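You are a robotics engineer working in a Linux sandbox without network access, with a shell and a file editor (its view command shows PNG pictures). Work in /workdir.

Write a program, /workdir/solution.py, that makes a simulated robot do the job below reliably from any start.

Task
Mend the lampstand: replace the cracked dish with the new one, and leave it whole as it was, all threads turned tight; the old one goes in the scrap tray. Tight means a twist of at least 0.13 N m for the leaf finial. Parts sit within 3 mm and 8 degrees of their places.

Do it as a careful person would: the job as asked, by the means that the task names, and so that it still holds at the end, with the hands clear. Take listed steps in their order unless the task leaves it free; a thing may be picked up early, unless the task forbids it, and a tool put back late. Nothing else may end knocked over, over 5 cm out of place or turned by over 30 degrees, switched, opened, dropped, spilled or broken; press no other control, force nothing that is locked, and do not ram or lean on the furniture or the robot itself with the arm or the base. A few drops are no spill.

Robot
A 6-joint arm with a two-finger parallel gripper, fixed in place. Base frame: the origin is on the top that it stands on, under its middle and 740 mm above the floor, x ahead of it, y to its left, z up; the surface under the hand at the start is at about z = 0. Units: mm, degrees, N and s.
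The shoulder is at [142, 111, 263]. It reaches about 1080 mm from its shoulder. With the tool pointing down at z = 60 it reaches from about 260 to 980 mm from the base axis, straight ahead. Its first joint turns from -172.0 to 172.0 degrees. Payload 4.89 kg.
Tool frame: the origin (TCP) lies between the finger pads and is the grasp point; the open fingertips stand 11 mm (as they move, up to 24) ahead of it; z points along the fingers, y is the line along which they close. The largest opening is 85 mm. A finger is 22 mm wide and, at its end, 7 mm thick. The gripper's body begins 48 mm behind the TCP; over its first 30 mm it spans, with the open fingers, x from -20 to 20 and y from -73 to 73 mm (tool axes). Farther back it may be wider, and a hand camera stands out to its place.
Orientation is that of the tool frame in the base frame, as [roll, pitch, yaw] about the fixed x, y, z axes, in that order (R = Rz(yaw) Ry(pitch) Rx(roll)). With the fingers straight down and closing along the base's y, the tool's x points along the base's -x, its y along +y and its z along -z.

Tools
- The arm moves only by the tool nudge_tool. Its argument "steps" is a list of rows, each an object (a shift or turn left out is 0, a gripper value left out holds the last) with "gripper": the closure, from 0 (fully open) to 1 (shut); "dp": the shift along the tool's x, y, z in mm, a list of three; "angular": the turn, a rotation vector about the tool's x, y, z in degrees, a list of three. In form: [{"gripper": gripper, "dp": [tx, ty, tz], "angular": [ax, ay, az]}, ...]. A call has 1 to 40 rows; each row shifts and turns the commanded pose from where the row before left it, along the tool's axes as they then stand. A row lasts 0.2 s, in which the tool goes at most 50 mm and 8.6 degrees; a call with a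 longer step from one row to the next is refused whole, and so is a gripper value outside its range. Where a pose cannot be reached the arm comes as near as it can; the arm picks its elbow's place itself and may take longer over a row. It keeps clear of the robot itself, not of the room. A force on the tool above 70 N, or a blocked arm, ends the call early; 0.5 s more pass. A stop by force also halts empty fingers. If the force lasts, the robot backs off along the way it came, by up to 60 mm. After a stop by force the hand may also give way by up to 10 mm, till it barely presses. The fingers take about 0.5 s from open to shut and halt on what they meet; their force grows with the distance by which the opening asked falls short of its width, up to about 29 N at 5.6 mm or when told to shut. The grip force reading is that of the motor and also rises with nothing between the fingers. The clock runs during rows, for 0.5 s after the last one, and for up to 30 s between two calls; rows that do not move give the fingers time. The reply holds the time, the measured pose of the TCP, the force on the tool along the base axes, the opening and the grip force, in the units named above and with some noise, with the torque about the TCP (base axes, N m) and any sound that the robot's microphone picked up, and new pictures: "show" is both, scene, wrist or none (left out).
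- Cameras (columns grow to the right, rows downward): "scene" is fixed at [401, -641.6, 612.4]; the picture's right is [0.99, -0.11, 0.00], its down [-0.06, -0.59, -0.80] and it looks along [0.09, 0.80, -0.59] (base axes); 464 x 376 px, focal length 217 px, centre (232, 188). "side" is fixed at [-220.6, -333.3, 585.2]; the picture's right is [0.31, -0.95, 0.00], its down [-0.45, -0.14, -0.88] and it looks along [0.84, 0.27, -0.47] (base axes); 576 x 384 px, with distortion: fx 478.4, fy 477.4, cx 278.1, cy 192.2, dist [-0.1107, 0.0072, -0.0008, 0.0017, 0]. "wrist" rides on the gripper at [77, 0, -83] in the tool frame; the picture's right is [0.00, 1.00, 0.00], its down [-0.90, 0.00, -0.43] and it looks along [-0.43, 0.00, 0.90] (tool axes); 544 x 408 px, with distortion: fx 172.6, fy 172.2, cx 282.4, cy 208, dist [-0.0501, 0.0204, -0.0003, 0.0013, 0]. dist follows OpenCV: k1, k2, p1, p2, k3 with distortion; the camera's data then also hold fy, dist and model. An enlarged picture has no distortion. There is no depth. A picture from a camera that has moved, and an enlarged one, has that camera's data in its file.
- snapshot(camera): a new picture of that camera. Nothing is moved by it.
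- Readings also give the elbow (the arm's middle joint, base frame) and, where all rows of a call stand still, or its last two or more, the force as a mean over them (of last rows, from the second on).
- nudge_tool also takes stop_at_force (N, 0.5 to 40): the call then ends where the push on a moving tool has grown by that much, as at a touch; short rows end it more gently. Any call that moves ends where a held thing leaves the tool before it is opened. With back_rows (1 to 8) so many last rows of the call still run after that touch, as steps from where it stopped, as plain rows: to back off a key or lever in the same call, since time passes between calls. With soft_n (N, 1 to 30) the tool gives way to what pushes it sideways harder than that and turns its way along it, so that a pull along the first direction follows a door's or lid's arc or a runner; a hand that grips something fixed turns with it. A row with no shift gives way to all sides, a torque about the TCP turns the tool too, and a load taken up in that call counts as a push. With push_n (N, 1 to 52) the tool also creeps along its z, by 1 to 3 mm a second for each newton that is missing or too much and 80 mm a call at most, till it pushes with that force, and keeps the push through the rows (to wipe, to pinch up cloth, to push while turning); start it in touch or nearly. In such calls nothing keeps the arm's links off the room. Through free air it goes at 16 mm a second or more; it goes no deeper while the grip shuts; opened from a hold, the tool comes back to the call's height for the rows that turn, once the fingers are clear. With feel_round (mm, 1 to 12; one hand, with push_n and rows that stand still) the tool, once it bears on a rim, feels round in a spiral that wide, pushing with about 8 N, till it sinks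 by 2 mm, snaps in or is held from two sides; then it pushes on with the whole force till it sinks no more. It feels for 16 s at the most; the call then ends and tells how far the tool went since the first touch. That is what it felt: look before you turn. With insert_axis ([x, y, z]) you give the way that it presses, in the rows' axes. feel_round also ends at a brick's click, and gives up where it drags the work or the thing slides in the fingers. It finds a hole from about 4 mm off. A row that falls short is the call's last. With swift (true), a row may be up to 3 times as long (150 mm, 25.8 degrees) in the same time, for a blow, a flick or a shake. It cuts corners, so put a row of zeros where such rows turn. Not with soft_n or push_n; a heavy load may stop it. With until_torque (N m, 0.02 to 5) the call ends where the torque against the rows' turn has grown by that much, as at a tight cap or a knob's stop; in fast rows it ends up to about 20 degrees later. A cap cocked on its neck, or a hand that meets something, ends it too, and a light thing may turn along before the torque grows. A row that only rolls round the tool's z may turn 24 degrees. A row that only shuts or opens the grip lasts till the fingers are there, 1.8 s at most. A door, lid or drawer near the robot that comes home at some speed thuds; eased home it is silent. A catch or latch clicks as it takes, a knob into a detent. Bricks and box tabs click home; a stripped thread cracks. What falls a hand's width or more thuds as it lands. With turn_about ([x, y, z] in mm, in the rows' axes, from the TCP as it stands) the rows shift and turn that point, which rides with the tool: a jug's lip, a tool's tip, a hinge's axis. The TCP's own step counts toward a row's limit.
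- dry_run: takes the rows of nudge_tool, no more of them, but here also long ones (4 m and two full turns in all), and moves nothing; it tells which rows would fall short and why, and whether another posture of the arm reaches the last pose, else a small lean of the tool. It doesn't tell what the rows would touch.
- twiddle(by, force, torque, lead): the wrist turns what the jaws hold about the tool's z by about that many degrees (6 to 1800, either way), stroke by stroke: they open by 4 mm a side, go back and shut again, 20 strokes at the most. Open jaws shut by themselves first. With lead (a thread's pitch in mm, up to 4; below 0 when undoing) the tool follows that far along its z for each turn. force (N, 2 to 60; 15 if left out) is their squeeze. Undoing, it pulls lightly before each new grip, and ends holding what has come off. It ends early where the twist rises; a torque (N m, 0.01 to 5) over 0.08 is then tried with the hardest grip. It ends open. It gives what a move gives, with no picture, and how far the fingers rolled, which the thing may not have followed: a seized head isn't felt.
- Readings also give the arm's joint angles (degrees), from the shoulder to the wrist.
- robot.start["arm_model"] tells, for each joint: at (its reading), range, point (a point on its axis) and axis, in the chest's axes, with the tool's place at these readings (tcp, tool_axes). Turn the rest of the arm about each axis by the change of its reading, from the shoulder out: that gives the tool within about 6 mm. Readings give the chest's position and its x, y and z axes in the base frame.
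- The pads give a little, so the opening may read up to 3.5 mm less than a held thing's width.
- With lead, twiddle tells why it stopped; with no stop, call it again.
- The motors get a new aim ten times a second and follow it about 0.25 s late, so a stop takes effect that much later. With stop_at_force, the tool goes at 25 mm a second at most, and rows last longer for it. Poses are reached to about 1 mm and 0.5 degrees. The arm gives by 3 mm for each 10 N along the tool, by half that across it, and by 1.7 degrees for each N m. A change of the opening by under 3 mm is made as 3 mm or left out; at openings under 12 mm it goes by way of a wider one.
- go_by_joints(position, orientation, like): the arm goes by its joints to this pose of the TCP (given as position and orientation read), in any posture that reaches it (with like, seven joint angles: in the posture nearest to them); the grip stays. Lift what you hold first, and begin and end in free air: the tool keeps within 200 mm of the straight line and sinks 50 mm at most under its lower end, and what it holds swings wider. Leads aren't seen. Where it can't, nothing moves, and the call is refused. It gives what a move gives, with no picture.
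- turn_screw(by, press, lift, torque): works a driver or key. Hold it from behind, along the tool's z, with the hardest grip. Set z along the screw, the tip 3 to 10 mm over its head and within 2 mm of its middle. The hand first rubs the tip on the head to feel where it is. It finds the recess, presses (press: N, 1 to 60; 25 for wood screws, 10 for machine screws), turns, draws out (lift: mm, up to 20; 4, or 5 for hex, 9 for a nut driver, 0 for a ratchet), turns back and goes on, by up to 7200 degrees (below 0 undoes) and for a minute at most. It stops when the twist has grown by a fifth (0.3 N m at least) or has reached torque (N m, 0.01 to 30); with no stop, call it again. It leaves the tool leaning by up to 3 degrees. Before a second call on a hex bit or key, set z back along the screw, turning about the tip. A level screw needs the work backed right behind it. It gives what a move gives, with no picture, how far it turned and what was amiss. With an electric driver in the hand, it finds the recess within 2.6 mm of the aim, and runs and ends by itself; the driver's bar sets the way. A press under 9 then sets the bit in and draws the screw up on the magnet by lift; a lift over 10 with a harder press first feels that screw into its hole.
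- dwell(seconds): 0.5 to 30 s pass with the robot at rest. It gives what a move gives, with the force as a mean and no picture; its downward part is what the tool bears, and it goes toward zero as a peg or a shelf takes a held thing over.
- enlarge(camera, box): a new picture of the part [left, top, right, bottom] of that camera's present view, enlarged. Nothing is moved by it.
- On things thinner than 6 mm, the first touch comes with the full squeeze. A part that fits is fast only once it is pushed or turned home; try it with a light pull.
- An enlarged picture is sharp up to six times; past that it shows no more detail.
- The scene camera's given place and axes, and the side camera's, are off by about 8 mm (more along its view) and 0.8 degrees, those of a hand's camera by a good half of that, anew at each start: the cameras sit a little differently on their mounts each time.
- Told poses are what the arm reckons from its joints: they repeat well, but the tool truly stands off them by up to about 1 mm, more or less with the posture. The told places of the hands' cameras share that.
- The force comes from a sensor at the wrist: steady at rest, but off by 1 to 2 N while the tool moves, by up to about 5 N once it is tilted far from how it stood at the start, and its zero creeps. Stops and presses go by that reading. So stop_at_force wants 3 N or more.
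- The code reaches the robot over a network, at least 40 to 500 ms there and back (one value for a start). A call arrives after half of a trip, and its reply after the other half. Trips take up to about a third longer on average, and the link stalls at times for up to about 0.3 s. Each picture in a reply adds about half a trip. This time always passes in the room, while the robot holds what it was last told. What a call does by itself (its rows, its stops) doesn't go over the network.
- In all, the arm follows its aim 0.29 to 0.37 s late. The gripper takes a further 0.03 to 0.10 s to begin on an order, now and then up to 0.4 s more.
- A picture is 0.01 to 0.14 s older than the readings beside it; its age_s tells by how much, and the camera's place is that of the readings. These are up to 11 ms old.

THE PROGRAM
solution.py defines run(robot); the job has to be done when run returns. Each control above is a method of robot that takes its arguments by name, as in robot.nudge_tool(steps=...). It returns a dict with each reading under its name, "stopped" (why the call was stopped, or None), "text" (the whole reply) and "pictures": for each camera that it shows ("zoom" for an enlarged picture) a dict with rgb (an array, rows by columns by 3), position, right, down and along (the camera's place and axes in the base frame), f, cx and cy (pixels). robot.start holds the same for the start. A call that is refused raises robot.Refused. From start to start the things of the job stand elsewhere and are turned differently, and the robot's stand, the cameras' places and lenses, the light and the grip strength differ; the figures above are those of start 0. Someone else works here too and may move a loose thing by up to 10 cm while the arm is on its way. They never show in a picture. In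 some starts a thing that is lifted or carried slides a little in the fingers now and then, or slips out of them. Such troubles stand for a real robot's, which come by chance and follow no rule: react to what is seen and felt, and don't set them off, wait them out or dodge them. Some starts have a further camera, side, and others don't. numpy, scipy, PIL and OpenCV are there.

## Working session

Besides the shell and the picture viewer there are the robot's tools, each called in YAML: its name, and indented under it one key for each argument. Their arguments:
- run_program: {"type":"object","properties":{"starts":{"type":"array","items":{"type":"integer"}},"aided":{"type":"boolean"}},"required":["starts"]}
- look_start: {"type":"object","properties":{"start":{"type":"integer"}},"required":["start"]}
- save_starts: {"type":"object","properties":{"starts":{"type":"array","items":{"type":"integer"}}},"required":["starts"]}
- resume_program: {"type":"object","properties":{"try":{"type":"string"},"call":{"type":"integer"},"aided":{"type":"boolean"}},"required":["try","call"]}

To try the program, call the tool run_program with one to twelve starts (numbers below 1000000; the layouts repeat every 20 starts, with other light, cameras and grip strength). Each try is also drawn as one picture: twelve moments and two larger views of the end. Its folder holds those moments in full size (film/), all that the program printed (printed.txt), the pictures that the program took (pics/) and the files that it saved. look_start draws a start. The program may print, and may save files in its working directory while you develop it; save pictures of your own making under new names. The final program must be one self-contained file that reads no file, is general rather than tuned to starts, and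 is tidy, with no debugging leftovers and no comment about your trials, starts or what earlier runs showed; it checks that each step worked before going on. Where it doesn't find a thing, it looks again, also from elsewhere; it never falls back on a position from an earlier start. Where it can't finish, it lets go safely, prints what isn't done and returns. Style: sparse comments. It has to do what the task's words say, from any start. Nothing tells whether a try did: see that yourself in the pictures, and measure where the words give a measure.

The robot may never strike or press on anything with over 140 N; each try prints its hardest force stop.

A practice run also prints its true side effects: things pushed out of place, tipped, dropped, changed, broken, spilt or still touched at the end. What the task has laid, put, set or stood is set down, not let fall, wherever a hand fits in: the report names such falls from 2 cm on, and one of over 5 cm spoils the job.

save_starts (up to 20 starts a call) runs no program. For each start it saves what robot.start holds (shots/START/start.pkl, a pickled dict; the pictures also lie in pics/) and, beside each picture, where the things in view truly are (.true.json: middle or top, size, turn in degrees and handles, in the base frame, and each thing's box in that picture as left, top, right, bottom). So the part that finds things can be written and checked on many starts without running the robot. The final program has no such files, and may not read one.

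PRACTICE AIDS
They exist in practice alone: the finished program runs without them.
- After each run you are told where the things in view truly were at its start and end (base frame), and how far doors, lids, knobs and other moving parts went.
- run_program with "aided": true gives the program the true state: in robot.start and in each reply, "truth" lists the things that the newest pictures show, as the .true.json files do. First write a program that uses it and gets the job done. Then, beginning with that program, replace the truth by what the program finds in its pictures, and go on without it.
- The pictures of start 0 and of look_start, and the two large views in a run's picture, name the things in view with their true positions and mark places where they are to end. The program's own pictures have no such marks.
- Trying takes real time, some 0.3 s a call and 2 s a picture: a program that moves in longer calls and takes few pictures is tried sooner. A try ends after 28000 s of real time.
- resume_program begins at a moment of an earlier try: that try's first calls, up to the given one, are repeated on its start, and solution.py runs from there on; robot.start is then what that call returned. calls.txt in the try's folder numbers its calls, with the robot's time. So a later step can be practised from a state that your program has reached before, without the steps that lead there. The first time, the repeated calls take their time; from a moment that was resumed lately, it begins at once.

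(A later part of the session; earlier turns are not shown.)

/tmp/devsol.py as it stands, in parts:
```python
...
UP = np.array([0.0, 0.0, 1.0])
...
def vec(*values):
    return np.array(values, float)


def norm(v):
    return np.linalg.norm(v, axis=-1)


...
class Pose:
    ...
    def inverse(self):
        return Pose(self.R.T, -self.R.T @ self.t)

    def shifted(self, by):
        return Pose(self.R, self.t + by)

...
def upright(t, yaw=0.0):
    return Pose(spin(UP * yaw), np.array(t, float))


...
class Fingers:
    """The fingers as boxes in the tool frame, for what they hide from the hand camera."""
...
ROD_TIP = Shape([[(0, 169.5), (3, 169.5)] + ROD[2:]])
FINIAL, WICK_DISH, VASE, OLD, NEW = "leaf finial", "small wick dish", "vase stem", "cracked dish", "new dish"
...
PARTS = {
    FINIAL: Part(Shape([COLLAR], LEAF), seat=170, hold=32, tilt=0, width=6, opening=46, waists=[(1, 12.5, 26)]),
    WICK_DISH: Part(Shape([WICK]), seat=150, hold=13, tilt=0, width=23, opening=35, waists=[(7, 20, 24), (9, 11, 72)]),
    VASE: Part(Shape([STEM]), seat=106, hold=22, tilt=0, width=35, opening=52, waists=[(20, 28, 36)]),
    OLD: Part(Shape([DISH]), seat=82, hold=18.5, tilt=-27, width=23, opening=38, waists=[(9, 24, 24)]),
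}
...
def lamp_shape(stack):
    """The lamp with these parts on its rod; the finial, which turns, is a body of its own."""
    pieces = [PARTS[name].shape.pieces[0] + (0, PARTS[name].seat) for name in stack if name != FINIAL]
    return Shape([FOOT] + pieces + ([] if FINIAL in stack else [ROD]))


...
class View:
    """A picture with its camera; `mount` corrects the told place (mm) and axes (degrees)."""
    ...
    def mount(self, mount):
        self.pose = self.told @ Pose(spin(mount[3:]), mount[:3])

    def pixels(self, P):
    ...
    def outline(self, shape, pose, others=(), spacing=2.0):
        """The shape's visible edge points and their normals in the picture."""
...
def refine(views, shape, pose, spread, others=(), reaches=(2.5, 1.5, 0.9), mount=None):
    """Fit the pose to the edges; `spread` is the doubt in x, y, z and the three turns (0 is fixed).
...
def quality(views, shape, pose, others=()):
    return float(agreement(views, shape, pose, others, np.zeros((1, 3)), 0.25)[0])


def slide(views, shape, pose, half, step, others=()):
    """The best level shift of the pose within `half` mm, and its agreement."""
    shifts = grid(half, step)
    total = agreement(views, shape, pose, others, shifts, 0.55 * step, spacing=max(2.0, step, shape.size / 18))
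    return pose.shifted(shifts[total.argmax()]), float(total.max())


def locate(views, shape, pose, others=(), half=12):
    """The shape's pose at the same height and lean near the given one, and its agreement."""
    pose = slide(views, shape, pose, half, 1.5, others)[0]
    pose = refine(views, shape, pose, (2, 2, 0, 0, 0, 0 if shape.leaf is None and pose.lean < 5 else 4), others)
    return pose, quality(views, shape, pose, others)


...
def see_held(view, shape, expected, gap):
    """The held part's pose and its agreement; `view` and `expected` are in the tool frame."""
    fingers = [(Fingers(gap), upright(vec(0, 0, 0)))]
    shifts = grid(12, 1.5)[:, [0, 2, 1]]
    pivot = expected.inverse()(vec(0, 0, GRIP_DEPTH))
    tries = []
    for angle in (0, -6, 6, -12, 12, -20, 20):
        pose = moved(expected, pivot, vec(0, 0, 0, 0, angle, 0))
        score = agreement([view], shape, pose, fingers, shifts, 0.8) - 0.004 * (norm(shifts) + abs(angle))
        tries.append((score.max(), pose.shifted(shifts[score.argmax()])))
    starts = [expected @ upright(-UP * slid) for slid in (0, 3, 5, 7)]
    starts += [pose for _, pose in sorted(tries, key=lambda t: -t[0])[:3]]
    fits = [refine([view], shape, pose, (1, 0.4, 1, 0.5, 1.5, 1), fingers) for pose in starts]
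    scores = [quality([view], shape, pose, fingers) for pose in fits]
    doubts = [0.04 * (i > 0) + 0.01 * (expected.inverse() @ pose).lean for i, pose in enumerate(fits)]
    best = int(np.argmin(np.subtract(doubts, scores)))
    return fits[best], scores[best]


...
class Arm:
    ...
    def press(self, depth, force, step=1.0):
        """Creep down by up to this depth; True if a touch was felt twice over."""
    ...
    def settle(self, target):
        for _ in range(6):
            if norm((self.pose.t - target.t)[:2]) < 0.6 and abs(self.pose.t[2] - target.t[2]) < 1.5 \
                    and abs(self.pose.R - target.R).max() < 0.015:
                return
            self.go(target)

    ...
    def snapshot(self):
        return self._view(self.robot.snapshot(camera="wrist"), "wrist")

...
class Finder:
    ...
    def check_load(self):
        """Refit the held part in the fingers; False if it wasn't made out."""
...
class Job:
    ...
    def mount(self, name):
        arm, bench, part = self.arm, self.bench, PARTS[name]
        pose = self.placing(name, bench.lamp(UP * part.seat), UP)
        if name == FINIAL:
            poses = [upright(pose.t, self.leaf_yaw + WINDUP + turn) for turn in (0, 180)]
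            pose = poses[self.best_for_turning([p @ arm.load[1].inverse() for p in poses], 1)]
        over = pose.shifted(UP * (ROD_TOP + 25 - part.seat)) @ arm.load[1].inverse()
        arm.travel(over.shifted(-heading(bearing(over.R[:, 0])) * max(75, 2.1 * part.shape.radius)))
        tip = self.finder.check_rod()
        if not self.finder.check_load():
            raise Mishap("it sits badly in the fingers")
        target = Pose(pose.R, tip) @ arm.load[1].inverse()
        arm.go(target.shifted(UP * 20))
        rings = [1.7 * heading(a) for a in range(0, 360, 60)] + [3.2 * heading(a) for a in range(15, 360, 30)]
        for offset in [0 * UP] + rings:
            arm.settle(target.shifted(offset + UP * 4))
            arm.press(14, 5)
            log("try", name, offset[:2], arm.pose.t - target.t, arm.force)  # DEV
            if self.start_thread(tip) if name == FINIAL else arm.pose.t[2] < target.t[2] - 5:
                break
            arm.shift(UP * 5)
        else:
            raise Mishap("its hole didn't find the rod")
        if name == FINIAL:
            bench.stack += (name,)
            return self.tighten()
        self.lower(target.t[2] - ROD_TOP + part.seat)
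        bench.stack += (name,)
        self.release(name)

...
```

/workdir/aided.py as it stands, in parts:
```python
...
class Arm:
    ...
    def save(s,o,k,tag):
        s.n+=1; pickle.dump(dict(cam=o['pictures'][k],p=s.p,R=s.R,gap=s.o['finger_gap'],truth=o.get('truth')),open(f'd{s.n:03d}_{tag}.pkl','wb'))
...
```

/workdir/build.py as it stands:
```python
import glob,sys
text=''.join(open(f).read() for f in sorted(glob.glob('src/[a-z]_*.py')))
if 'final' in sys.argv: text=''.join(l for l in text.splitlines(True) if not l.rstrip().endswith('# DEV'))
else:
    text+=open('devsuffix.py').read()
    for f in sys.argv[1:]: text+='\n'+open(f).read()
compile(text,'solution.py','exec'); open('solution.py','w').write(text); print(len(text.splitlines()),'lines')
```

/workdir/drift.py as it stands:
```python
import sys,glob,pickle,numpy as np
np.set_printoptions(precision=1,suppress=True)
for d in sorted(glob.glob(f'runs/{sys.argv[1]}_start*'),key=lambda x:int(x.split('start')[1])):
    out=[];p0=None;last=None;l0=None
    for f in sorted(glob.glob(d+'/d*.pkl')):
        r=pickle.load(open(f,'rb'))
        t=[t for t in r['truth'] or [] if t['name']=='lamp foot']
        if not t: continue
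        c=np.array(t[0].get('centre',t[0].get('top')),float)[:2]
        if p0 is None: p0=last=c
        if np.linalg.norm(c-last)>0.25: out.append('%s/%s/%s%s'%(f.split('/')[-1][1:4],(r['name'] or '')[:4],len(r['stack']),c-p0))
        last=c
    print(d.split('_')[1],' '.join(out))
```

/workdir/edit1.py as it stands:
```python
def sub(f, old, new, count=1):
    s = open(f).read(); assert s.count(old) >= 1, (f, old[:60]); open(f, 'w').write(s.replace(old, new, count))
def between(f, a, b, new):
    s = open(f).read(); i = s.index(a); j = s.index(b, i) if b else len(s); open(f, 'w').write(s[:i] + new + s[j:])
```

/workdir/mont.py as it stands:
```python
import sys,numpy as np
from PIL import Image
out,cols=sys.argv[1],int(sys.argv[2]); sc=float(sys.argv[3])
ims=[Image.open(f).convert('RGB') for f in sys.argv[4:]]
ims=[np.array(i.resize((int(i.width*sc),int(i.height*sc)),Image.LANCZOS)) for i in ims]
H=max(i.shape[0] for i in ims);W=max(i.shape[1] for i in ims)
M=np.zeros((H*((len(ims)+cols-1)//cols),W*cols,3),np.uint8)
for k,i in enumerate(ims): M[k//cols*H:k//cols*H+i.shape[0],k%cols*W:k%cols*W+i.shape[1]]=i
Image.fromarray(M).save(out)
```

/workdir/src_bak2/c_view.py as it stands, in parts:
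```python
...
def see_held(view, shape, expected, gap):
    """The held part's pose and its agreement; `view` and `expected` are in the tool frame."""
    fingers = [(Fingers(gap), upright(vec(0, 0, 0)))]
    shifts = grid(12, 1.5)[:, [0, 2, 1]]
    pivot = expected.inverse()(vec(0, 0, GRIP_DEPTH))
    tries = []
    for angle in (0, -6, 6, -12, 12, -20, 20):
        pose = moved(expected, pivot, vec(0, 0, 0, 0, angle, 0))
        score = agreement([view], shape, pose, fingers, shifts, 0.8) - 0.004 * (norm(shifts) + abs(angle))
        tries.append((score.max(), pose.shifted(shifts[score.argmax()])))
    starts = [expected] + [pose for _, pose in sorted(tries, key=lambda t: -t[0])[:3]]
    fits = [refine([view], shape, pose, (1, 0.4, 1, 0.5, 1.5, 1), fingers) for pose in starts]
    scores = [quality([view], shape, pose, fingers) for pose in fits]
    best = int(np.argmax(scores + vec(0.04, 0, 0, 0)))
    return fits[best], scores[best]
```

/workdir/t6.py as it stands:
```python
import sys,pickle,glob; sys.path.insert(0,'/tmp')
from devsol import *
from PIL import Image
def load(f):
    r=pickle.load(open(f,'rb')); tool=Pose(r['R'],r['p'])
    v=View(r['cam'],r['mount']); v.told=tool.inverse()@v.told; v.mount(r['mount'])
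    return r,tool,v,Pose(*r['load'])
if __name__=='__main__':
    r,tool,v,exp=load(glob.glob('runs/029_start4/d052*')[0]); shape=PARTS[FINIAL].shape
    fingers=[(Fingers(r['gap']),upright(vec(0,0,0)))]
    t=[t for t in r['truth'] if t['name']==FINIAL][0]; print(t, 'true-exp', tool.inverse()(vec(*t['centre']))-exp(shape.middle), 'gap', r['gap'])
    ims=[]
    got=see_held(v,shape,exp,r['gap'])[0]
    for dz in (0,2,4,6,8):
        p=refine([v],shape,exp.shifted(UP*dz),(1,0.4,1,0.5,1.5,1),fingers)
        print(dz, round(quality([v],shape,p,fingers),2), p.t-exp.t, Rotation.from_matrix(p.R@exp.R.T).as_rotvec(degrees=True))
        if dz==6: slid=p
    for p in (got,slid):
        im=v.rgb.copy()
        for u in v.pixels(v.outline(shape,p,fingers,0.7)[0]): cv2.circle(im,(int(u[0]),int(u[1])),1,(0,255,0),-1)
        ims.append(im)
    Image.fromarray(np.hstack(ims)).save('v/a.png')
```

```bash
cd /workdir && cp final_b.py solution.py; python drift.py 031; sed -n '/== leaf finial mount/,$p' runs/031_start3005/log.txt | grep -E "part leaf|lamp 3|rod 0|load|try|pull|END" | cut -c1-120 | sed 's/  */ /g' | head -44; P=runs/030_start3005/pics; python mont.py v/a.png 3 0.6 $P/360_zoom.png $P/361_zoom.png $P/362_zoom.png
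```

```text
start3005 
 507 #49 part leaf finial 0.7 [-0. -0. -0.] T:[-1.2 0.7 -1. ] tilt 0 yaw 16.0
 520 #50 lamp 3 0.83 [0.1 0.2 0. ] T:[-0.4 0.7]
 520 #51 rod 0.74 [ 0. -0.1 0. ]
 520 #52 load 0.68 [-0.9 -0.5 0.1] [-0.7 -3.6 0.6] T:[-1.3 0.9 -0.3] tilt 0 yaw -21.0
 528 #52 try leaf finial [0. 0.] [-1.6 -0.3 -2.6] [-1.6 0.8 0.4]
 537 #52 pull 0.0 [-1.4 -1.7 -8.9] 176.0
 711 #54 END 1.3 [ 0. 0. 169.1]
```

View /workdir/v/a.png

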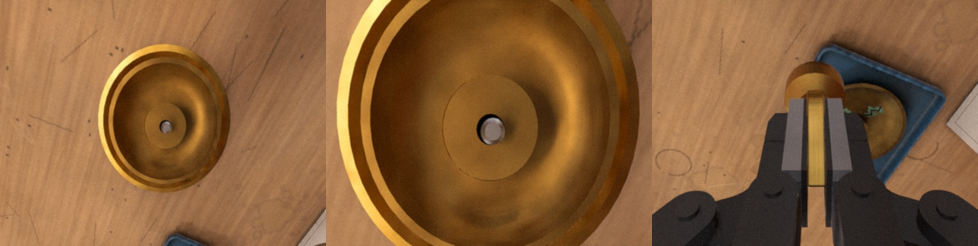

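```bash
cd /workdir && md5sum solution.py final_b.py && python build.py >/dev/null && cp solution.py /tmp/devsol.py && cat > t9.py <<'EOF'
from t6 import *
import json
r,tool,v0,exp=load(glob.glob('runs/031_start3005/d052*')[0]); shape=PARTS[FINIAL].shape
j=json.load(open('runs/030_start3005/pics/362_zoom.json')); j['rgb']=np.array(Image.open('runs/030_start3005/pics/362_zoom.png').convert('RGB'))
v=View(j); v.told=v0.told; v.mount(r['mount'])
fingers=[(Fingers(r['gap']),upright(vec(0,0,0)))]
p,s=see_held(v,shape,exp,r['gap']); print('fit',round(s,2),p.t-exp.t,Rotation.from_matrix(p.R@exp.R.T).as_rotvec(degrees=True))
for dz in (-3,0,3,5,7,10):
  for sp in (1.5,0.2):
    p=refine([v],shape,exp.shifted(UP*dz),(1,0.4,1,0.5,sp,1),fingers)
    print(dz,sp,round(quality([v],shape,p,fingers),2), p.t-exp.t, Rotation.from_matrix(p.R@exp.R.T).as_rotvec(degrees=True))
print('exp',exp.t)
EOF
python t9.py; cat > solution.py <<'EOF'
import numpy as np
from scipy.spatial.transform import Rotation
def run(robot):
    r = robot.snapshot(camera="wrist")
    R = Rotation.from_euler("xyz", r["orientation"], degrees=True).as_matrix()
    print(r["position"], r["orientation"], r["finger_gap"])
    for t in r["truth"]:
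        if t["name"] in ("leaf finial", "lamp foot", "small wick dish"):
            print(t["name"], t["centre"], t["tilt"], t["yaw"], np.round(R.T @ (np.array(t["centre"]) - r["position"]), 1))
EOF
```

```text
cbbfe1ee9a51aae18de0cc568f286e1f  solution.py
cbbfe1ee9a51aae18de0cc568f286e1f  final_b.py
fit 0.64 [-1.  -0.5 -0.2] [-0.6 -1.9  0.3]
-3 1.5 0.7 [-0.1 -0.6 -2.8] [ 0.5 -4.3  1.5]
-3 0.2 0.53 [ 0.2 -0.5 -2.7] [ 0.5 -0.   1.3]
0 1.5 0.64 [-1.  -0.5 -0.2] [-0.6 -1.9  0.3]
0 0.2 0.63 [-0.7 -0.5  1.2] [-0.4 -0.   0.1]
3 1.5 0.67 [-2.5 -0.6  2.1] [-0.5 -4.3  0.6]
3 0.2 0.63 [-1.4 -0.5  2.6] [-0.4 -0.   0.1]
5 1.5 0.66 [-2.2 -0.6  1.6] [-0.6 -4.3  0.7]
5 0.2 0.61 [-2.6 -0.6  4.9] [-0.2 -0.   0.2]
7 1.5 0.37 [-0.9 -0.4 11.3] [-0.4 -1.1  0.3]
7 0.2 0.33 [-0.8 -0.4 11.6] [-0.4 -0.   0.5]
10 1.5 0.37 [-0.6 -0.4 10.5] [-0.5 -1.1  0.5]
10 0.2 0.34 [-0.2 -0.4 10.4] [-0.5 -0.   0.4]
exp [ 0.  0. 50.]
```

resume_program:
  try: "030_start3005"
  call: 320
  aided: true

```text
start 3005: the program crashed; ended at 582 s after 1 calls; force stops 0; side effects: lp finial is still touched; picture: runs/032_start3005/film.png
truly, at the start (base frame, mm): new dish middle [551.0, -454.0, 12.0], turned -121.0 degrees; vase stem middle [538.0, -240.0, 128.0], turned -45.0 degrees; small wick dish middle [538.0, -240.0, 160.0], turned -45.0 degrees; leaf finial middle [538.0, -240.0, 199.0], turned -45.0 degrees; cracked dish middle [537.0, -240.0, 94.0], turned -45.0 degrees; scrap tray top [781.0, -279.0, 4.0], turned -45.0 degrees; leaflet middle [749.0, 42.0, 133.0], turned -45.0 degrees
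truly, at the end (base frame, mm): new dish middle [537.0, -240.0, 94.0], turned -105.0 degrees; vase stem middle [536.0, -240.0, 128.0], turned -96.0 degrees; small wick dish middle [537.0, -240.0, 160.0], turned -68.0 degrees; leaf finial middle [607.0, -268.0, 234.0], turned -21.0 degrees; cracked dish middle [781.0, -278.0, 16.0], turned -157.0 degrees; scrap tray top [781.0, -279.0, 4.0], turned -45.0 degrees; lamp foot middle [537.0, -240.0, 90.0], turned -45.0 degrees; scrap tray middle [781.0, -279.0, 9.0], turned -45.0 degrees; leaflet middle [749.0, 42.0, 133.0], turned -45.0 degrees
Traceback (most recent call last):
  File "solution.py", line 5, in run
    R = Rotation.from_euler("xyz", r["orientation"], degrees=True).as_matrix()
                                   ~^^^^^^^^^^^^^^^
KeyError: 'orientation'
```

```bash
cd /workdir && cp final_b.py solution.py; md5sum solution.py; awk '$1>=320 && $1<=400{printf "%.0f ",$2-p; } {p=$2}' runs/030_start3005/calls.txt
```

```text
cbbfe1ee9a51aae18de0cc568f286e1f  solution.py
0 2 1 2 2 8 2 1 5 1 1 8 2 1 5 1 2 8 2 1 5 1 1 1 8 2 1 5 1 2 8 2 1 5 1 2 1 8 2 1 5 2 1 8 2 1 5 1 1 8 2 1 5 1 2 8 2 1 5 1 1 2 8 2 2 3 1 1 1 8 2 3 1 1 8 1 2 1 7 1 2 
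```

```bash
cd /workdir && cat >> t9.py <<'EOF'
print('----')
base=View(j).told; T=base@v0.told.inverse()
print('tool',T.t,T.lean,T.yaw,'true centre in tool',T.inverse()(vec(607,-268,234)),'expected',exp(shape.middle))
# the rod fit of that try
from devsol import ROD_TIP
def V(n):
    k=json.load(open(f'runs/030_start3005/pics/{n}_zoom.json')); k['rgb']=np.array(Image.open(f'runs/030_start3005/pics/{n}_zoom.png').convert('RGB')); return View(k,r['mount'])
a,b=V(360),V(361); L=Pose(*r['lamp']); sh=lamp_shape((NEW,VASE,WICK_DISH))
lamp,s=locate([a],sh,L); print('lamp',lamp.t,round(s,2))
tip=refine([b],ROD_TIP,slide([b],ROD_TIP,lamp,2.4,0.4)[0],(1,1,0,0,0,0),reaches=(0.8,0.5)); print('tip',tip.t,round(quality([b],ROD_TIP,tip),2))
t=[t for t in r['truth'] if t['name']==FINIAL][0]; print('rerun true centre in tool',tool.inverse()(vec(*t['centre'])))
got=see_held(v,shape,exp,r['gap'])[0]
ims=[]
for vv,p in ((v,got),(v0,see_held(v0,shape,exp,r['gap'])[0])):
    im=vv.rgb.copy()
    for u in vv.pixels(vv.outline(shape,p,fingers,1.5)[0]): cv2.circle(im,(int(u[0]),int(u[1])),1,(0,255,0),-1)
    ims.append(im[70:340,170:380])
Image.fromarray(np.hstack(ims)).resize((840,540),Image.LANCZOS).save('v/a.png')
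EOF
python t9.py | sed -n '/----/,$p'
```

```text
----
tool [ 606.3 -267.   254.4] 180.0 159.37798958167943 true centre in tool [-1.  -0.7 20.4] expected [ 0.  0. 21.]
lamp [ 535.7 -239.6   -1. ] 0.83
tip [ 536.4 -239.6   -1. ] 0.7
rerun true centre in tool [-0.6 -1.2 20.8]
```

View /workdir/v/a.png

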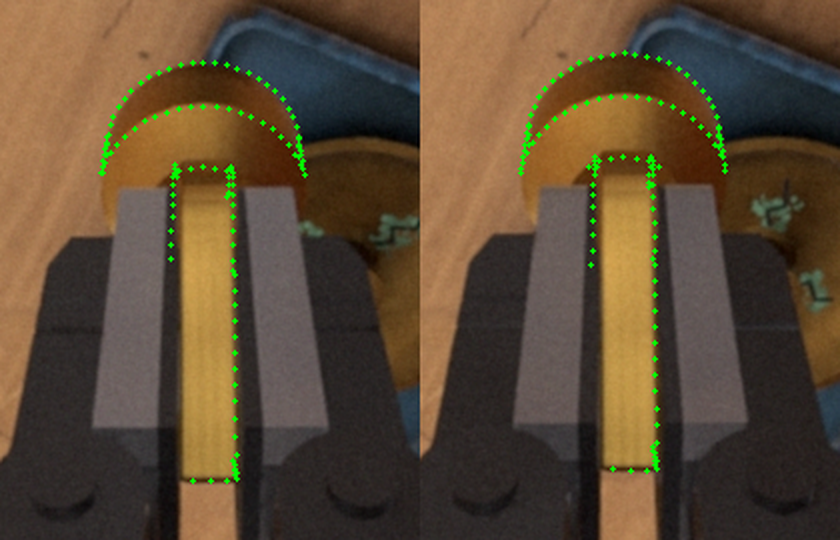

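```bash
cd /workdir && cat > solution.py <<'EOF'
import numpy as np
from scipy.spatial.transform import Rotation
def run(robot):
    r = robot.dwell(seconds=0.5)
    R = Rotation.from_euler("xyz", r["orientation"], degrees=True).as_matrix()
    print(r["position"], r["orientation"], r["finger_gap"], r["ft_force"])
    for t in robot.enlarge(camera="wrist", box=[180, 110, 380, 310])["truth"] + robot.snapshot(camera="scene")["truth"]:
        if t["name"] in ("leaf finial", "lamp foot"):
            print(t["name"], t["centre"], t["tilt"], t["yaw"], np.round(R.T @ (np.array(t["centre"]) - r["position"]), 1))
EOF
sed -n '320,328p' runs/030_start3005/calls.txt | tr '\n' ';'
```

```text
320 581.5 s enlarge;321 583.3 s nudge_tool;322 584.2 s nudge_tool;323 585.9 s nudge_tool;324 587.4 s nudge_tool;325 595.0 s nudge_tool;326 596.5 s nudge_tool;327 597.5 s nudge_tool;328 602.9 s nudge_tool;
```

resume_program:
  try: "030_start3005"
  call: 324
  aided: true

```text
start 3005: the program ran to its end; ended at 589 s after 3 calls; force stops 0; side effects: lp finial is still touched; picture: runs/033_start3005/film.png
truly, at the start (base frame, mm): new dish middle [551.0, -454.0, 12.0], turned -121.0 degrees; vase stem middle [538.0, -240.0, 128.0], turned -45.0 degrees; small wick dish middle [538.0, -240.0, 160.0], turned -45.0 degrees; leaf finial middle [538.0, -240.0, 199.0], turned -45.0 degrees; cracked dish middle [537.0, -240.0, 94.0], turned -45.0 degrees; scrap tray top [781.0, -279.0, 4.0], turned -45.0 degrees; leaflet middle [749.0, 42.0, 133.0], turned -45.0 degrees
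truly, at the end (base frame, mm): new dish middle [537.0, -240.0, 94.0], turned -105.0 degrees; vase stem middle [536.0, -240.0, 128.0], turned -96.0 degrees; small wick dish middle [537.0, -240.0, 160.0], turned -68.0 degrees; leaf finial middle [531.0, -237.0, 208.0], turned -21.0 degrees; cracked dish middle [781.0, -278.0, 16.0], turned -157.0 degrees; scrap tray top [781.0, -279.0, 4.0], turned -45.0 degrees; lamp foot middle [537.0, -240.0, 90.0], turned -45.0 degrees; scrap tray middle [781.0, -279.0, 9.0], turned -45.0 degrees; leaflet middle [749.0, 42.0, 133.0], turned -45.0 degrees
[528.4, -235.7, 227.8] [-179.8, 3.8, 158.9] 6.0 [-0.4, 0.7, 1.2]
leaf finial [531.0, -237.0, 208.0] 4 -21.0 [-1.6 -0.2 19.9]
lamp foot [537.0, -240.0, 90.0] 0 -45.0 [ -0.4  -0.4 138.1]
leaf finial [531.0, -237.0, 208.0] 4 -21.0 [-1.6 -0.2 19.9]
lamp foot [537.0, -240.0, 90.0] 0 -45.0 [ -0.4  -0.4 138.1]
```

```bash
cd /workdir && cp final_b.py solution.py; md5sum solution.py
```

```text
cbbfe1ee9a51aae18de0cc568f286e1f  solution.py
```

```bash
cd /workdir && cat > t10.py <<'EOF'
from t6 import *
from multiprocessing import Pool
def one(f):
    r,tool,v,exp=load(f); shape=PARTS[FINIAL].shape
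    t=[t for t in r['truth'] or [] if t['name']==FINIAL]
    if not t or r['name']!=FINIAL or (tool@exp).lean>10: return None
    c=tool.inverse()(vec(*t[0]['centre'])); fingers=[(Fingers(r['gap']),upright(vec(0,0,0)))]
    fits=[(exp,0),see_held(v,shape,exp,r['gap'])]
    for sx in (0,0.05,0.1,0.2):
        ps=[refine([v],shape,exp@upright(-UP*s),(sx,0.4,1,0,0,1),fingers) for s in (0,3,6,9)]
        sc=[quality([v],shape,p,fingers) for p in ps]; i=int(np.argmax(sc)); fits.append((ps[i],sc[i]))
    hole=c+exp.R@(-shape.middle)
    return f,[(p.t-hole) for p,_ in fits],[s for _,s in fits],t[0]['tilt'],(tool@exp).lean
if __name__=='__main__':
    fs=[f for run in ('013','020','023','028','029','031') for f in glob.glob(f'runs/{run}_*/d*check_load.pkl')]
    with Pool(2) as P: R=[x for x in P.map(one,fs) if x]
    np.set_printoptions(precision=2)
    E=np.array([x[1] for x in R]); S=np.array([x[2] for x in R]); L=norm(E[...,:2])
    print(len(R),'side',L.mean(0),L.max(0),(L>2.2).sum(0)); print('z',abs(E[...,2]).mean(0),abs(E[...,2]).max(0)); print('score',S.mean(0),S.min(0))
    np.set_printoptions(precision=1)
    for x,e,l in zip(R,E,L):
        if norm(e[0])>2.2 or l[2:].max()>2.2 or x[3]>1: print(x[0][5:21],'true',-e[0],'tilt',x[3],round(x[4]),'side',l,'z',e[2:,2],round(x[2][3],2))
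EOF
OMP_NUM_THREADS=1 python t10.py
```

```text
61 side [0.85 1.24 1.02 1.01 1.06 1.1 ] [4.38 3.52 4.39 4.39 4.38 3.46] [1 5 2 2 2 3]
z [1.21 1.01 1.51 1.51 1.5  1.52] [15.5   4.11  8.99  8.98  8.96  9.26]
score [0.   0.77 0.73 0.73 0.73 0.75] [0.   0.63 0.4  0.4  0.4  0.42]
013_start12/d015 true [-0.2  0.  -0.1] tilt 1 0 side [0.2 1.4 0.5 0.5 0.5 2.3] z [-2.2 -2.2 -2.2  2.3] 0.76
013_start7/d015_ true [ 0.2 -0.4  2.9] tilt 0 0 side [0.4 0.4 0.5 0.5 0.5 0.5] z [1.2 1.2 1.2 1.3] 0.82
013_start0/d046_ true [-1.3  0.2  2.1] tilt 0 0 side [1.3 1.4 1.4 1.4 1.4 1.4] z [-2.4 -2.4 -2.4  0.9] 0.4
020_start10/d021 true [4.4 0.3 0.1] tilt 0 0 side [4.4 1.5 4.4 4.4 4.4 1. ] z [9.  9.  9.  1.9] 0.71
020_start8/d071_ true [-0.4  0.6  2.2] tilt 0 0 side [0.7 1.2 1.1 1.1 1.1 1.1] z [-3.8 -3.8 -3.7 -1.9] 0.75
020_start8/d066_ true [0.5 1.2 3.1] tilt 4 0 side [1.3 3.5 2.3 2.3 3.5 3.5] z [-2.2 -2.1  0.9  0.9] 0.6
023_start14/d076 true [-1.1  0.7 -1.2] tilt 2 0 side [1.3 1.8 1.9 1.9 1.9 1.6] z [1.8 1.8 1.8 2.5] 0.68
023_start12/d031 true [ 0.1  0.  -1.2] tilt 2 0 side [0.1 1.  0.4 0.4 1.1 1.1] z [-0.7 -0.7  0.6  0.6] 0.67
023_start15/d029 true [ 0.9 -0.3  0.1] tilt 3 0 side [1.  2.9 1.3 1.3 1.3 1.4] z [1.5 1.5 1.5 1.6] 0.67
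028_start2015/d0 true [ 1.6  0.4 15.5] tilt 0 0 side [1.6 0.7 1.7 1.7 1.7 1.4] z [-8.6 -8.6 -8.7 -9.3] 0.4
028_start2015/d0 true [ 0.8 -0.2  3.8] tilt 1 0 side [0.8 1.  1.2 1.2 1.2 1.2] z [2.7 2.7 2.7 2.7] 0.75
028_start1003/d0 true [-0.  -0.8 -0.6] tilt 0 0 side [0.8 2.5 0.9 0.9 0.9 3.3] z [-1.6 -1.6 -1.6  3.7] 0.73
028_start1001/d0 true [-1.2 -0.4  3.9] tilt 1 0 side [1.2 0.6 1.2 1.1 1.1 2. ] z [-3.5 -3.4 -3.4  1.5] 0.68
029_start4/d052_ true [-1.  -0.4  5.4] tilt 2 0 side [1.1 1.1 1.4 1.4 1.4 1. ] z [-0.4 -0.4 -0.3  2.3] 0.6
029_start2015/d0 true [0.4 0.1 3.7] tilt 2 0 side [0.4 0.8 0.7 0.7 0.7 0.7] z [1.5 1.5 1.5 1.5] 0.79
```

```bash
cd /workdir && python - <<'EOF'
from edit1 import *
f='src/c_view.py'
between(f,'''    starts = [expected @ upright(-UP * slid) for slid in (0, 3, 5, 7)]''','''    best = int(np.argmin(np.subtract(doubts, scores)))''','''    starts = [expected] + [pose for _, pose in sorted(tries, key=lambda t: -t[0])[:3]]
    fits = [refine([view], shape, pose, (1, 0.4, 1, 0.5, 1.5, 1), fingers) for pose in starts]
    doubts = [0.04 * (i > 0) + 0.01 * (expected.inverse() @ pose).lean for i, pose in enumerate(fits)]
    if shape.leaf is not None:  # too little of the finial shows to tell its distance, so a plain slide is preferred
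        for slid in range(0, 16, 3):
            fits.append(refine([view], shape, expected @ upright(-UP * slid), (0, 0.4, 1, 0, 0, 1), fingers))
            doubts.append(0.002 * slid - 0.12)
    scores = [quality([view], shape, pose, fingers) for pose in fits]
''')
f='src/e_job.py'
sub(f,'''            arm.settle(target.shifted(offset + UP * 4))
            arm.press(14, 5)''','''            arm.settle(target.shifted(offset + UP * 6))
            arm.press(16, 5)''')
sub('t10.py','for sx in (0,0.05,0.1,0.2):','for sx in ():')
sub('t10.py',"if norm(e[0])>2.2 or l[2:].max()>2.2 or x[3]>1:","if l[1]>2.2 or abs(e[1,2])>3 or x[2][1]<0.56:")
sub('t10.py',"e[2:,2],round(x[2][3],2)","e[1:,2],round(x[2][1],2)")
EOF
python build.py >/dev/null && cp solution.py /tmp/devsol.py && cp final_b.py solution.py && OMP_NUM_THREADS=1 python t10.py; python t9.py | head -1; sed -n '/^def see_held/,$p' src/c_view.py
```

```text
61 side [0.85 1.04] [4.38 4.42] [1 2]
z [1.21 1.31] [15.5   8.93]
score [0.   0.75] [0.   0.58]
020_start10/d021 true [4.4 0.3 0.1] tilt 0 0 side [4.4 4.4] z [8.9] 0.69
020_start8/d071_ true [-0.4  0.6  2.2] tilt 0 0 side [0.7 1.1] z [-3.8] 0.75
020_start8/d066_ true [0.5 1.2 3.1] tilt 4 0 side [1.3 2.3] z [-2.2] 0.6
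023_start14/d081 true [ 0.3 -1.4 -1.6] tilt 0 0 side [1.4 1.3] z [3.7] 0.84
028_start2015/d0 true [ 1.6  0.4 15.5] tilt 0 0 side [1.6 1.7] z [3.] 0.73
028_start1001/d0 true [-1.2 -0.4  3.9] tilt 1 0 side [1.2 1.2] z [-3.5] 0.68
fit 0.61 [ 0.  -0.7  0.1] [0.  0.  0.1]
def see_held(view, shape, expected, gap):
    """The held part's pose and its agreement; `view` and `expected` are in the tool frame."""
    fingers = [(Fingers(gap), upright(vec(0, 0, 0)))]
    shifts = grid(12, 1.5)[:, [0, 2, 1]]
    pivot = expected.inverse()(vec(0, 0, GRIP_DEPTH))
    tries = []
    for angle in (0, -6, 6, -12, 12, -20, 20):
        pose = moved(expected, pivot, vec(0, 0, 0, 0, angle, 0))
        score = agreement([view], shape, pose, fingers, shifts, 0.8) - 0.004 * (norm(shifts) + abs(angle))
        tries.append((score.max(), pose.shifted(shifts[score.argmax()])))
    starts = [expected] + [pose for _, pose in sorted(tries, key=lambda t: -t[0])[:3]]
    fits = [refine([view], shape, pose, (1, 0.4, 1, 0.5, 1.5, 1), fingers) for pose in starts]
    doubts = [0.04 * (i > 0) + 0.01 * (expected.inverse() @ pose).lean for i, pose in enumerate(fits)]
    if shape.leaf is not None:  # too little of the finial shows to tell its distance, so a plain slide is preferred
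        for slid in range(0, 16, 3):
            fits.append(refine([view], shape, expected @ upright(-UP * slid), (0, 0.4, 1, 0, 0, 1), fingers))
            doubts.append(0.002 * slid - 0.12)
    scores = [quality([view], shape, pose, fingers) for pose in fits]
    best = int(np.argmin(np.subtract(doubts, scores)))
    return fits[best], scores[best]
```

```bash
cd /workdir && python build.py final && awk 'length>120' solution.py | wc -l; grep -cE "DEV|pickle|open\(|truth" solution.py; cp solution.py final_c.py; md5sum solution.py
```

```text
1539 lines
0
0
833f1fa47280d4f520747d776205d113  solution.py
```

run_program:
  starts: [4010,4011,4012,4013,4014,4015,4016,4017,4018,4019]

```text
start 4010: the program ran to its end; ended at 804 s after 381 calls; force stops 0; side effects: none; picture: runs/034_start4010/film.png
truly, at the start (base frame, mm): new dish middle [481.0, -386.0, 12.0], turned 145.0 degrees; vase stem middle [431.0, -205.0, 128.0], turned -45.0 degrees; small wick dish middle [431.0, -205.0, 160.0], turned -45.0 degrees; leaf finial middle [431.0, -205.0, 199.0], turned -45.0 degrees; cracked dish middle [431.0, -205.0, 94.0], turned -45.0 degrees; scrap tray top [675.0, -244.0, 4.0], turned -45.0 degrees; leaflet middle [565.0, 108.0, 133.0], turned -39.0 degrees; lamp foot middle [431.0, -205.0, 90.0], turned -45.0 degrees
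truly, at the end (base frame, mm): new dish middle [431.0, -204.0, 94.0], turned 173.0 degrees; vase stem middle [431.0, -204.0, 128.0], turned -75.0 degrees; small wick dish middle [431.0, -204.0, 160.0], turned -127.0 degrees; leaf finial middle [430.0, -204.0, 199.0], turned -44.0 degrees; cracked dish middle [678.0, -244.0, 16.0], turned -60.0 degrees; scrap tray top [675.0, -244.0, 4.0], turned -45.0 degrees; scrap tray middle [675.0, -244.0, 9.0], turned -45.0 degrees
Done: new dish on, finial tight at 0.27 N m, cracked dish in the tray

start 4011: the program ran to its end; ended at 771 s after 398 calls; force stops 0; side effects: none; picture: runs/034_start4011/film.png
truly, at the start (base frame, mm): new dish middle [634.0, -542.0, 12.0], turned 140.0 degrees; vase stem middle [502.0, -276.0, 128.0], turned -45.0 degrees; small wick dish middle [502.0, -276.0, 160.0], turned -45.0 degrees; leaf finial middle [502.0, -276.0, 199.0], turned -45.0 degrees; cracked dish middle [502.0, -276.0, 94.0], turned -45.0 degrees; scrap tray top [746.0, -315.0, 4.0], turned -45.0 degrees
truly, at the end (base frame, mm): new dish middle [500.0, -276.0, 94.0], turned 139.0 degrees; vase stem middle [500.0, -276.0, 128.0], turned -79.0 degrees; small wick dish middle [500.0, -275.0, 160.0], turned -68.0 degrees; leaf finial middle [501.0, -276.0, 199.0], turned -44.0 degrees; cracked dish middle [750.0, -315.0, 16.0], turned -112.0 degrees; scrap tray top [746.0, -315.0, 4.0], turned -45.0 degrees; scrap tray middle [746.0, -315.0, 9.0], turned -45.0 degrees
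vase stem: it isn't where it should be; looking again
Done: new dish on, finial tight at 0.28 N m, cracked dish in the tray

start 4012: the program ran to its end; ended at 762 s after 375 calls; force stops 0; side effects: none; picture: runs/034_start4012/film.png
truly, at the start (base frame, mm): new dish middle [828.0, -217.0, 12.0], turned -163.0 degrees; vase stem middle [600.0, -90.0, 128.0], turned 0.0 degrees; small wick dish middle [600.0, -90.0, 160.0], turned 0.0 degrees; leaf finial middle [600.0, -90.0, 199.0], turned 0.0 degrees; cracked dish middle [600.0, -90.0, 94.0], turned 0.0 degrees; scrap tray top [800.0, 55.0, 4.0], turned 0.0 degrees; leaflet middle [430.0, 171.0, 133.0], turned -5.0 degrees
truly, at the end (base frame, mm): new dish middle [600.0, -90.0, 94.0], turned -162.0 degrees; vase stem middle [600.0, -90.0, 128.0], turned -33.0 degrees; small wick dish middle [600.0, -89.0, 160.0], turned -22.0 degrees; leaf finial middle [600.0, -90.0, 199.0], turned -179.0 degrees; cracked dish middle [801.0, 57.0, 16.0], turned -83.0 degrees; scrap tray top [800.0, 55.0, 4.0], turned 0.0 degrees; scrap tray middle [800.0, 55.0, 9.0], turned 0.0 degrees
Done: new dish on, finial tight at 0.31 N m, cracked dish in the tray

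start 4013: the program ran to its end; ended at 813 s after 393 calls; force stops 0; side effects: none; picture: runs/034_start4013/film.png
truly, at the start (base frame, mm): new dish middle [637.0, -498.0, 12.0], turned 27.0 degrees; vase stem middle [573.0, -276.0, 128.0], turned -45.0 degrees; small wick dish middle [573.0, -276.0, 160.0], turned -45.0 degrees; leaf finial middle [573.0, -276.0, 199.0], turned -45.0 degrees; cracked dish middle [573.0, -276.0, 94.0], turned -45.0 degrees; scrap tray top [817.0, -314.0, 4.0], turned -45.0 degrees
truly, at the end (base frame, mm): new dish middle [571.0, -275.0, 94.0], turned 54.0 degrees; vase stem middle [571.0, -274.0, 128.0], turned -13.0 degrees; small wick dish middle [571.0, -274.0, 160.0], turned -74.0 degrees; leaf finial middle [571.0, -274.0, 199.0], turned -44.0 degrees; cracked dish middle [821.0, -313.0, 16.0], turned 128.0 degrees; scrap tray top [817.0, -314.0, 4.0], turned -45.0 degrees; scrap tray middle [817.0, -314.0, 9.0], turned -45.0 degrees
new dish: it isn't where it should be; looking again
Done: new dish on, finial tight at 0.31 N m, cracked dish in the tray

start 4014: the program ran to its end; ended at 743 s after 401 calls; force stops 0; side effects: none; picture: runs/034_start4014/film.png
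truly, at the start (base frame, mm): new dish middle [610.0, -420.0, 12.0], turned 46.0 degrees; vase stem middle [573.0, -205.0, 128.0], turned -45.0 degrees; small wick dish middle [573.0, -205.0, 160.0], turned -45.0 degrees; leaf finial middle [573.0, -205.0, 199.0], turned -45.0 degrees; cracked dish middle [573.0, -205.0, 94.0], turned -45.0 degrees; scrap tray top [817.0, -244.0, 4.0], turned -45.0 degrees; lamp foot middle [573.0, -205.0, 90.0], turned -45.0 degrees; leaflet middle [695.0, 118.0, 133.0], turned -44.0 degrees; scrap tray middle [817.0, -244.0, 9.0], turned -45.0 degrees
truly, at the end (base frame, mm): new dish middle [573.0, -207.0, 94.0], turned 53.0 degrees; vase stem middle [573.0, -207.0, 128.0], turned -15.0 degrees; small wick dish middle [573.0, -206.0, 160.0], turned -83.0 degrees; leaf finial middle [573.0, -206.0, 199.0], turned -43.0 degrees; cracked dish middle [821.0, -244.0, 16.0], turned 150.0 degrees; scrap tray top [817.0, -244.0, 4.0], turned -45.0 degrees; scrap tray middle [817.0, -244.0, 9.0], turned -45.0 degrees
small wick dish: a part slipped out of the fingers; looking again
Done: new dish on, finial tight at 0.31 N m, cracked dish in the tray

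start 4015: the program ran to its end; ended at 1204 s after 614 calls; force stops 0; side effects: none; picture: runs/034_start4015/film.png
truly, at the start (base frame, mm): new dish middle [676.0, -541.0, 12.0], turned 77.0 degrees; vase stem middle [538.0, -311.0, 128.0], turned -45.0 degrees; small wick dish middle [538.0, -311.0, 160.0], turned -45.0 degrees; leaf finial middle [538.0, -311.0, 199.0], turned -45.0 degrees; cracked dish middle [538.0, -311.0, 94.0], turned -45.0 degrees; scrap tray top [781.0, -350.0, 4.0], turned -45.0 degrees; lamp foot middle [538.0, -311.0, 90.0], turned -45.0 degrees; leaflet middle [673.0, 1.0, 133.0], turned -38.0 degrees
truly, at the end (base frame, mm): new dish middle [537.0, -307.0, 94.0], turned -34.0 degrees; vase stem middle [536.0, -309.0, 128.0], turned -70.0 degrees; small wick dish middle [536.0, -308.0, 160.0], turned -68.0 degrees; leaf finial middle [536.0, -308.0, 199.0], turned 135.0 degrees; cracked dish middle [783.0, -350.0, 16.0], turned -53.0 degrees; scrap tray top [781.0, -350.0, 4.0], turned -45.0 degrees; scrap tray middle [781.0, -350.0, 9.0], turned -45.0 degrees
small wick dish: a part slipped out of the fingers; looking again
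small wick dish: a part slipped out of the fingers; looking again
vase stem: a part slipped out of the fingers; looking again
new dish: a part slipped out of the fingers; looking again
new dish: a part slipped out of the fingers; looking again
new dish: it didn't go down to its seat; looking again
leaf finial: a part slipped out of the fingers; looking again
Done: new dish on, finial tight at 0.30 N m, cracked dish in the tray

start 4016: the program ran to its end; ended at 847 s after 399 calls; force stops 0; side effects: none; picture: runs/034_start4016/film.png
truly, at the start (base frame, mm): new dish middle [795.0, -198.0, 12.0], turned 118.0 degrees; vase stem middle [600.0, -90.0, 128.0], turned 0.0 degrees; small wick dish middle [600.0, -90.0, 160.0], turned 0.0 degrees; leaf finial middle [600.0, -90.0, 199.0], turned 0.0 degrees; cracked dish middle [600.0, -90.0, 94.0], turned 0.0 degrees; scrap tray top [800.0, 55.0, 4.0], turned 0.0 degrees
truly, at the end (base frame, mm): new dish middle [600.0, -89.0, 94.0], turned 127.0 degrees; vase stem middle [600.0, -90.0, 128.0], turned -34.0 degrees; small wick dish middle [600.0, -89.0, 160.0], turned -23.0 degrees; leaf finial middle [600.0, -90.0, 199.0], turned 3.0 degrees; cracked dish middle [803.0, 62.0, 16.0], turned -83.0 degrees; scrap tray top [800.0, 55.0, 4.0], turned 0.0 degrees; scrap tray middle [800.0, 55.0, 9.0], turned 0.0 degrees
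small wick dish: it isn't where it should be; looking again
Done: new dish on, finial tight at 0.32 N m, cracked dish in the tray

start 4017: the program ran to its end; ended at 735 s after 394 calls; force stops 0; side effects: none; picture: runs/034_start4017/film.png
truly, at the start (base frame, mm): new dish middle [782.0, -234.0, 12.0], turned 169.0 degrees; vase stem middle [600.0, -90.0, 128.0], turned 0.0 degrees; small wick dish middle [600.0, -90.0, 160.0], turned 0.0 degrees; leaf finial middle [600.0, -90.0, 199.0], turned 0.0 degrees; cracked dish middle [600.0, -90.0, 94.0], turned 0.0 degrees; scrap tray top [800.0, 55.0, 4.0], turned 0.0 degrees; leaflet middle [463.0, 136.0, 133.0], turned -4.0 degrees; lamp foot middle [600.0, -90.0, 90.0], turned 0.0 degrees
truly, at the end (base frame, mm): new dish middle [601.0, -91.0, 94.0], turned 168.0 degrees; vase stem middle [599.0, -90.0, 128.0], turned -27.0 degrees; small wick dish middle [600.0, -91.0, 160.0], turned 29.0 degrees; leaf finial middle [600.0, -91.0, 199.0], turned 1.0 degrees; cracked dish middle [799.0, 57.0, 16.0], turned -45.0 degrees; scrap tray top [800.0, 55.0, 4.0], turned 0.0 degrees; scrap tray middle [800.0, 55.0, 9.0], turned 0.0 degrees
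vase stem: it isn't where it should be; looking again
Done: new dish on, finial tight at 0.28 N m, cracked dish in the tray

start 4018: the program ran to its end; ended at 731 s after 378 calls; force stops 0; side effects: none; picture: runs/034_start4018/film.png
truly, at the start (base frame, mm): new dish middle [610.0, -414.0, 12.0], turned -172.0 degrees; vase stem middle [573.0, -205.0, 128.0], turned -45.0 degrees; small wick dish middle [573.0, -205.0, 160.0], turned -45.0 degrees; leaf finial middle [573.0, -205.0, 199.0], turned -45.0 degrees; cracked dish middle [573.0, -205.0, 94.0], turned -45.0 degrees; scrap tray top [817.0, -244.0, 4.0], turned -45.0 degrees; leaflet middle [670.0, 112.0, 133.0], turned -55.0 degrees
truly, at the end (base frame, mm): new dish middle [573.0, -205.0, 94.0], turned -157.0 degrees; vase stem middle [573.0, -204.0, 128.0], turned -75.0 degrees; small wick dish middle [572.0, -204.0, 160.0], turned -24.0 degrees; leaf finial middle [572.0, -205.0, 199.0], turned -43.0 degrees; cracked dish middle [820.0, -242.0, 16.0], turned -173.0 degrees; scrap tray top [817.0, -244.0, 4.0], turned -45.0 degrees; scrap tray middle [817.0, -244.0, 9.0], turned -45.0 degrees
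Done: new dish on, finial tight at 0.26 N m, cracked dish in the tray

start 4019: the program ran to its end; ended at 871 s after 432 calls; force stops 0; side effects: none; picture: runs/034_start4019/film.png
truly, at the start (base frame, mm): new dish middle [696.0, -439.0, 12.0], turned -120.0 degrees; vase stem middle [573.0, -205.0, 128.0], turned -45.0 degrees; small wick dish middle [573.0, -205.0, 160.0], turned -45.0 degrees; leaf finial middle [573.0, -205.0, 199.0], turned -45.0 degrees; cracked dish middle [573.0, -205.0, 94.0], turned -45.0 degrees; scrap tray top [817.0, -244.0, 4.0], turned -45.0 degrees; lamp foot middle [573.0, -205.0, 90.0], turned -45.0 degrees
truly, at the end (base frame, mm): new dish middle [573.0, -205.0, 94.0], turned -100.0 degrees; vase stem middle [573.0, -204.0, 128.0], turned 71.0 degrees; small wick dish middle [572.0, -205.0, 160.0], turned -84.0 degrees; leaf finial middle [572.0, -205.0, 199.0], turned -43.0 degrees; cracked dish middle [818.0, -243.0, 16.0], turned -127.0 degrees; scrap tray top [817.0, -244.0, 4.0], turned -45.0 degrees; scrap tray middle [817.0, -244.0, 9.0], turned -45.0 degrees
vase stem: a part slipped out of the fingers; looking again
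new dish: a part slipped out of the fingers; looking again
Done: new dish on, finial tight at 0.30 N m, cracked dish in the tray
```

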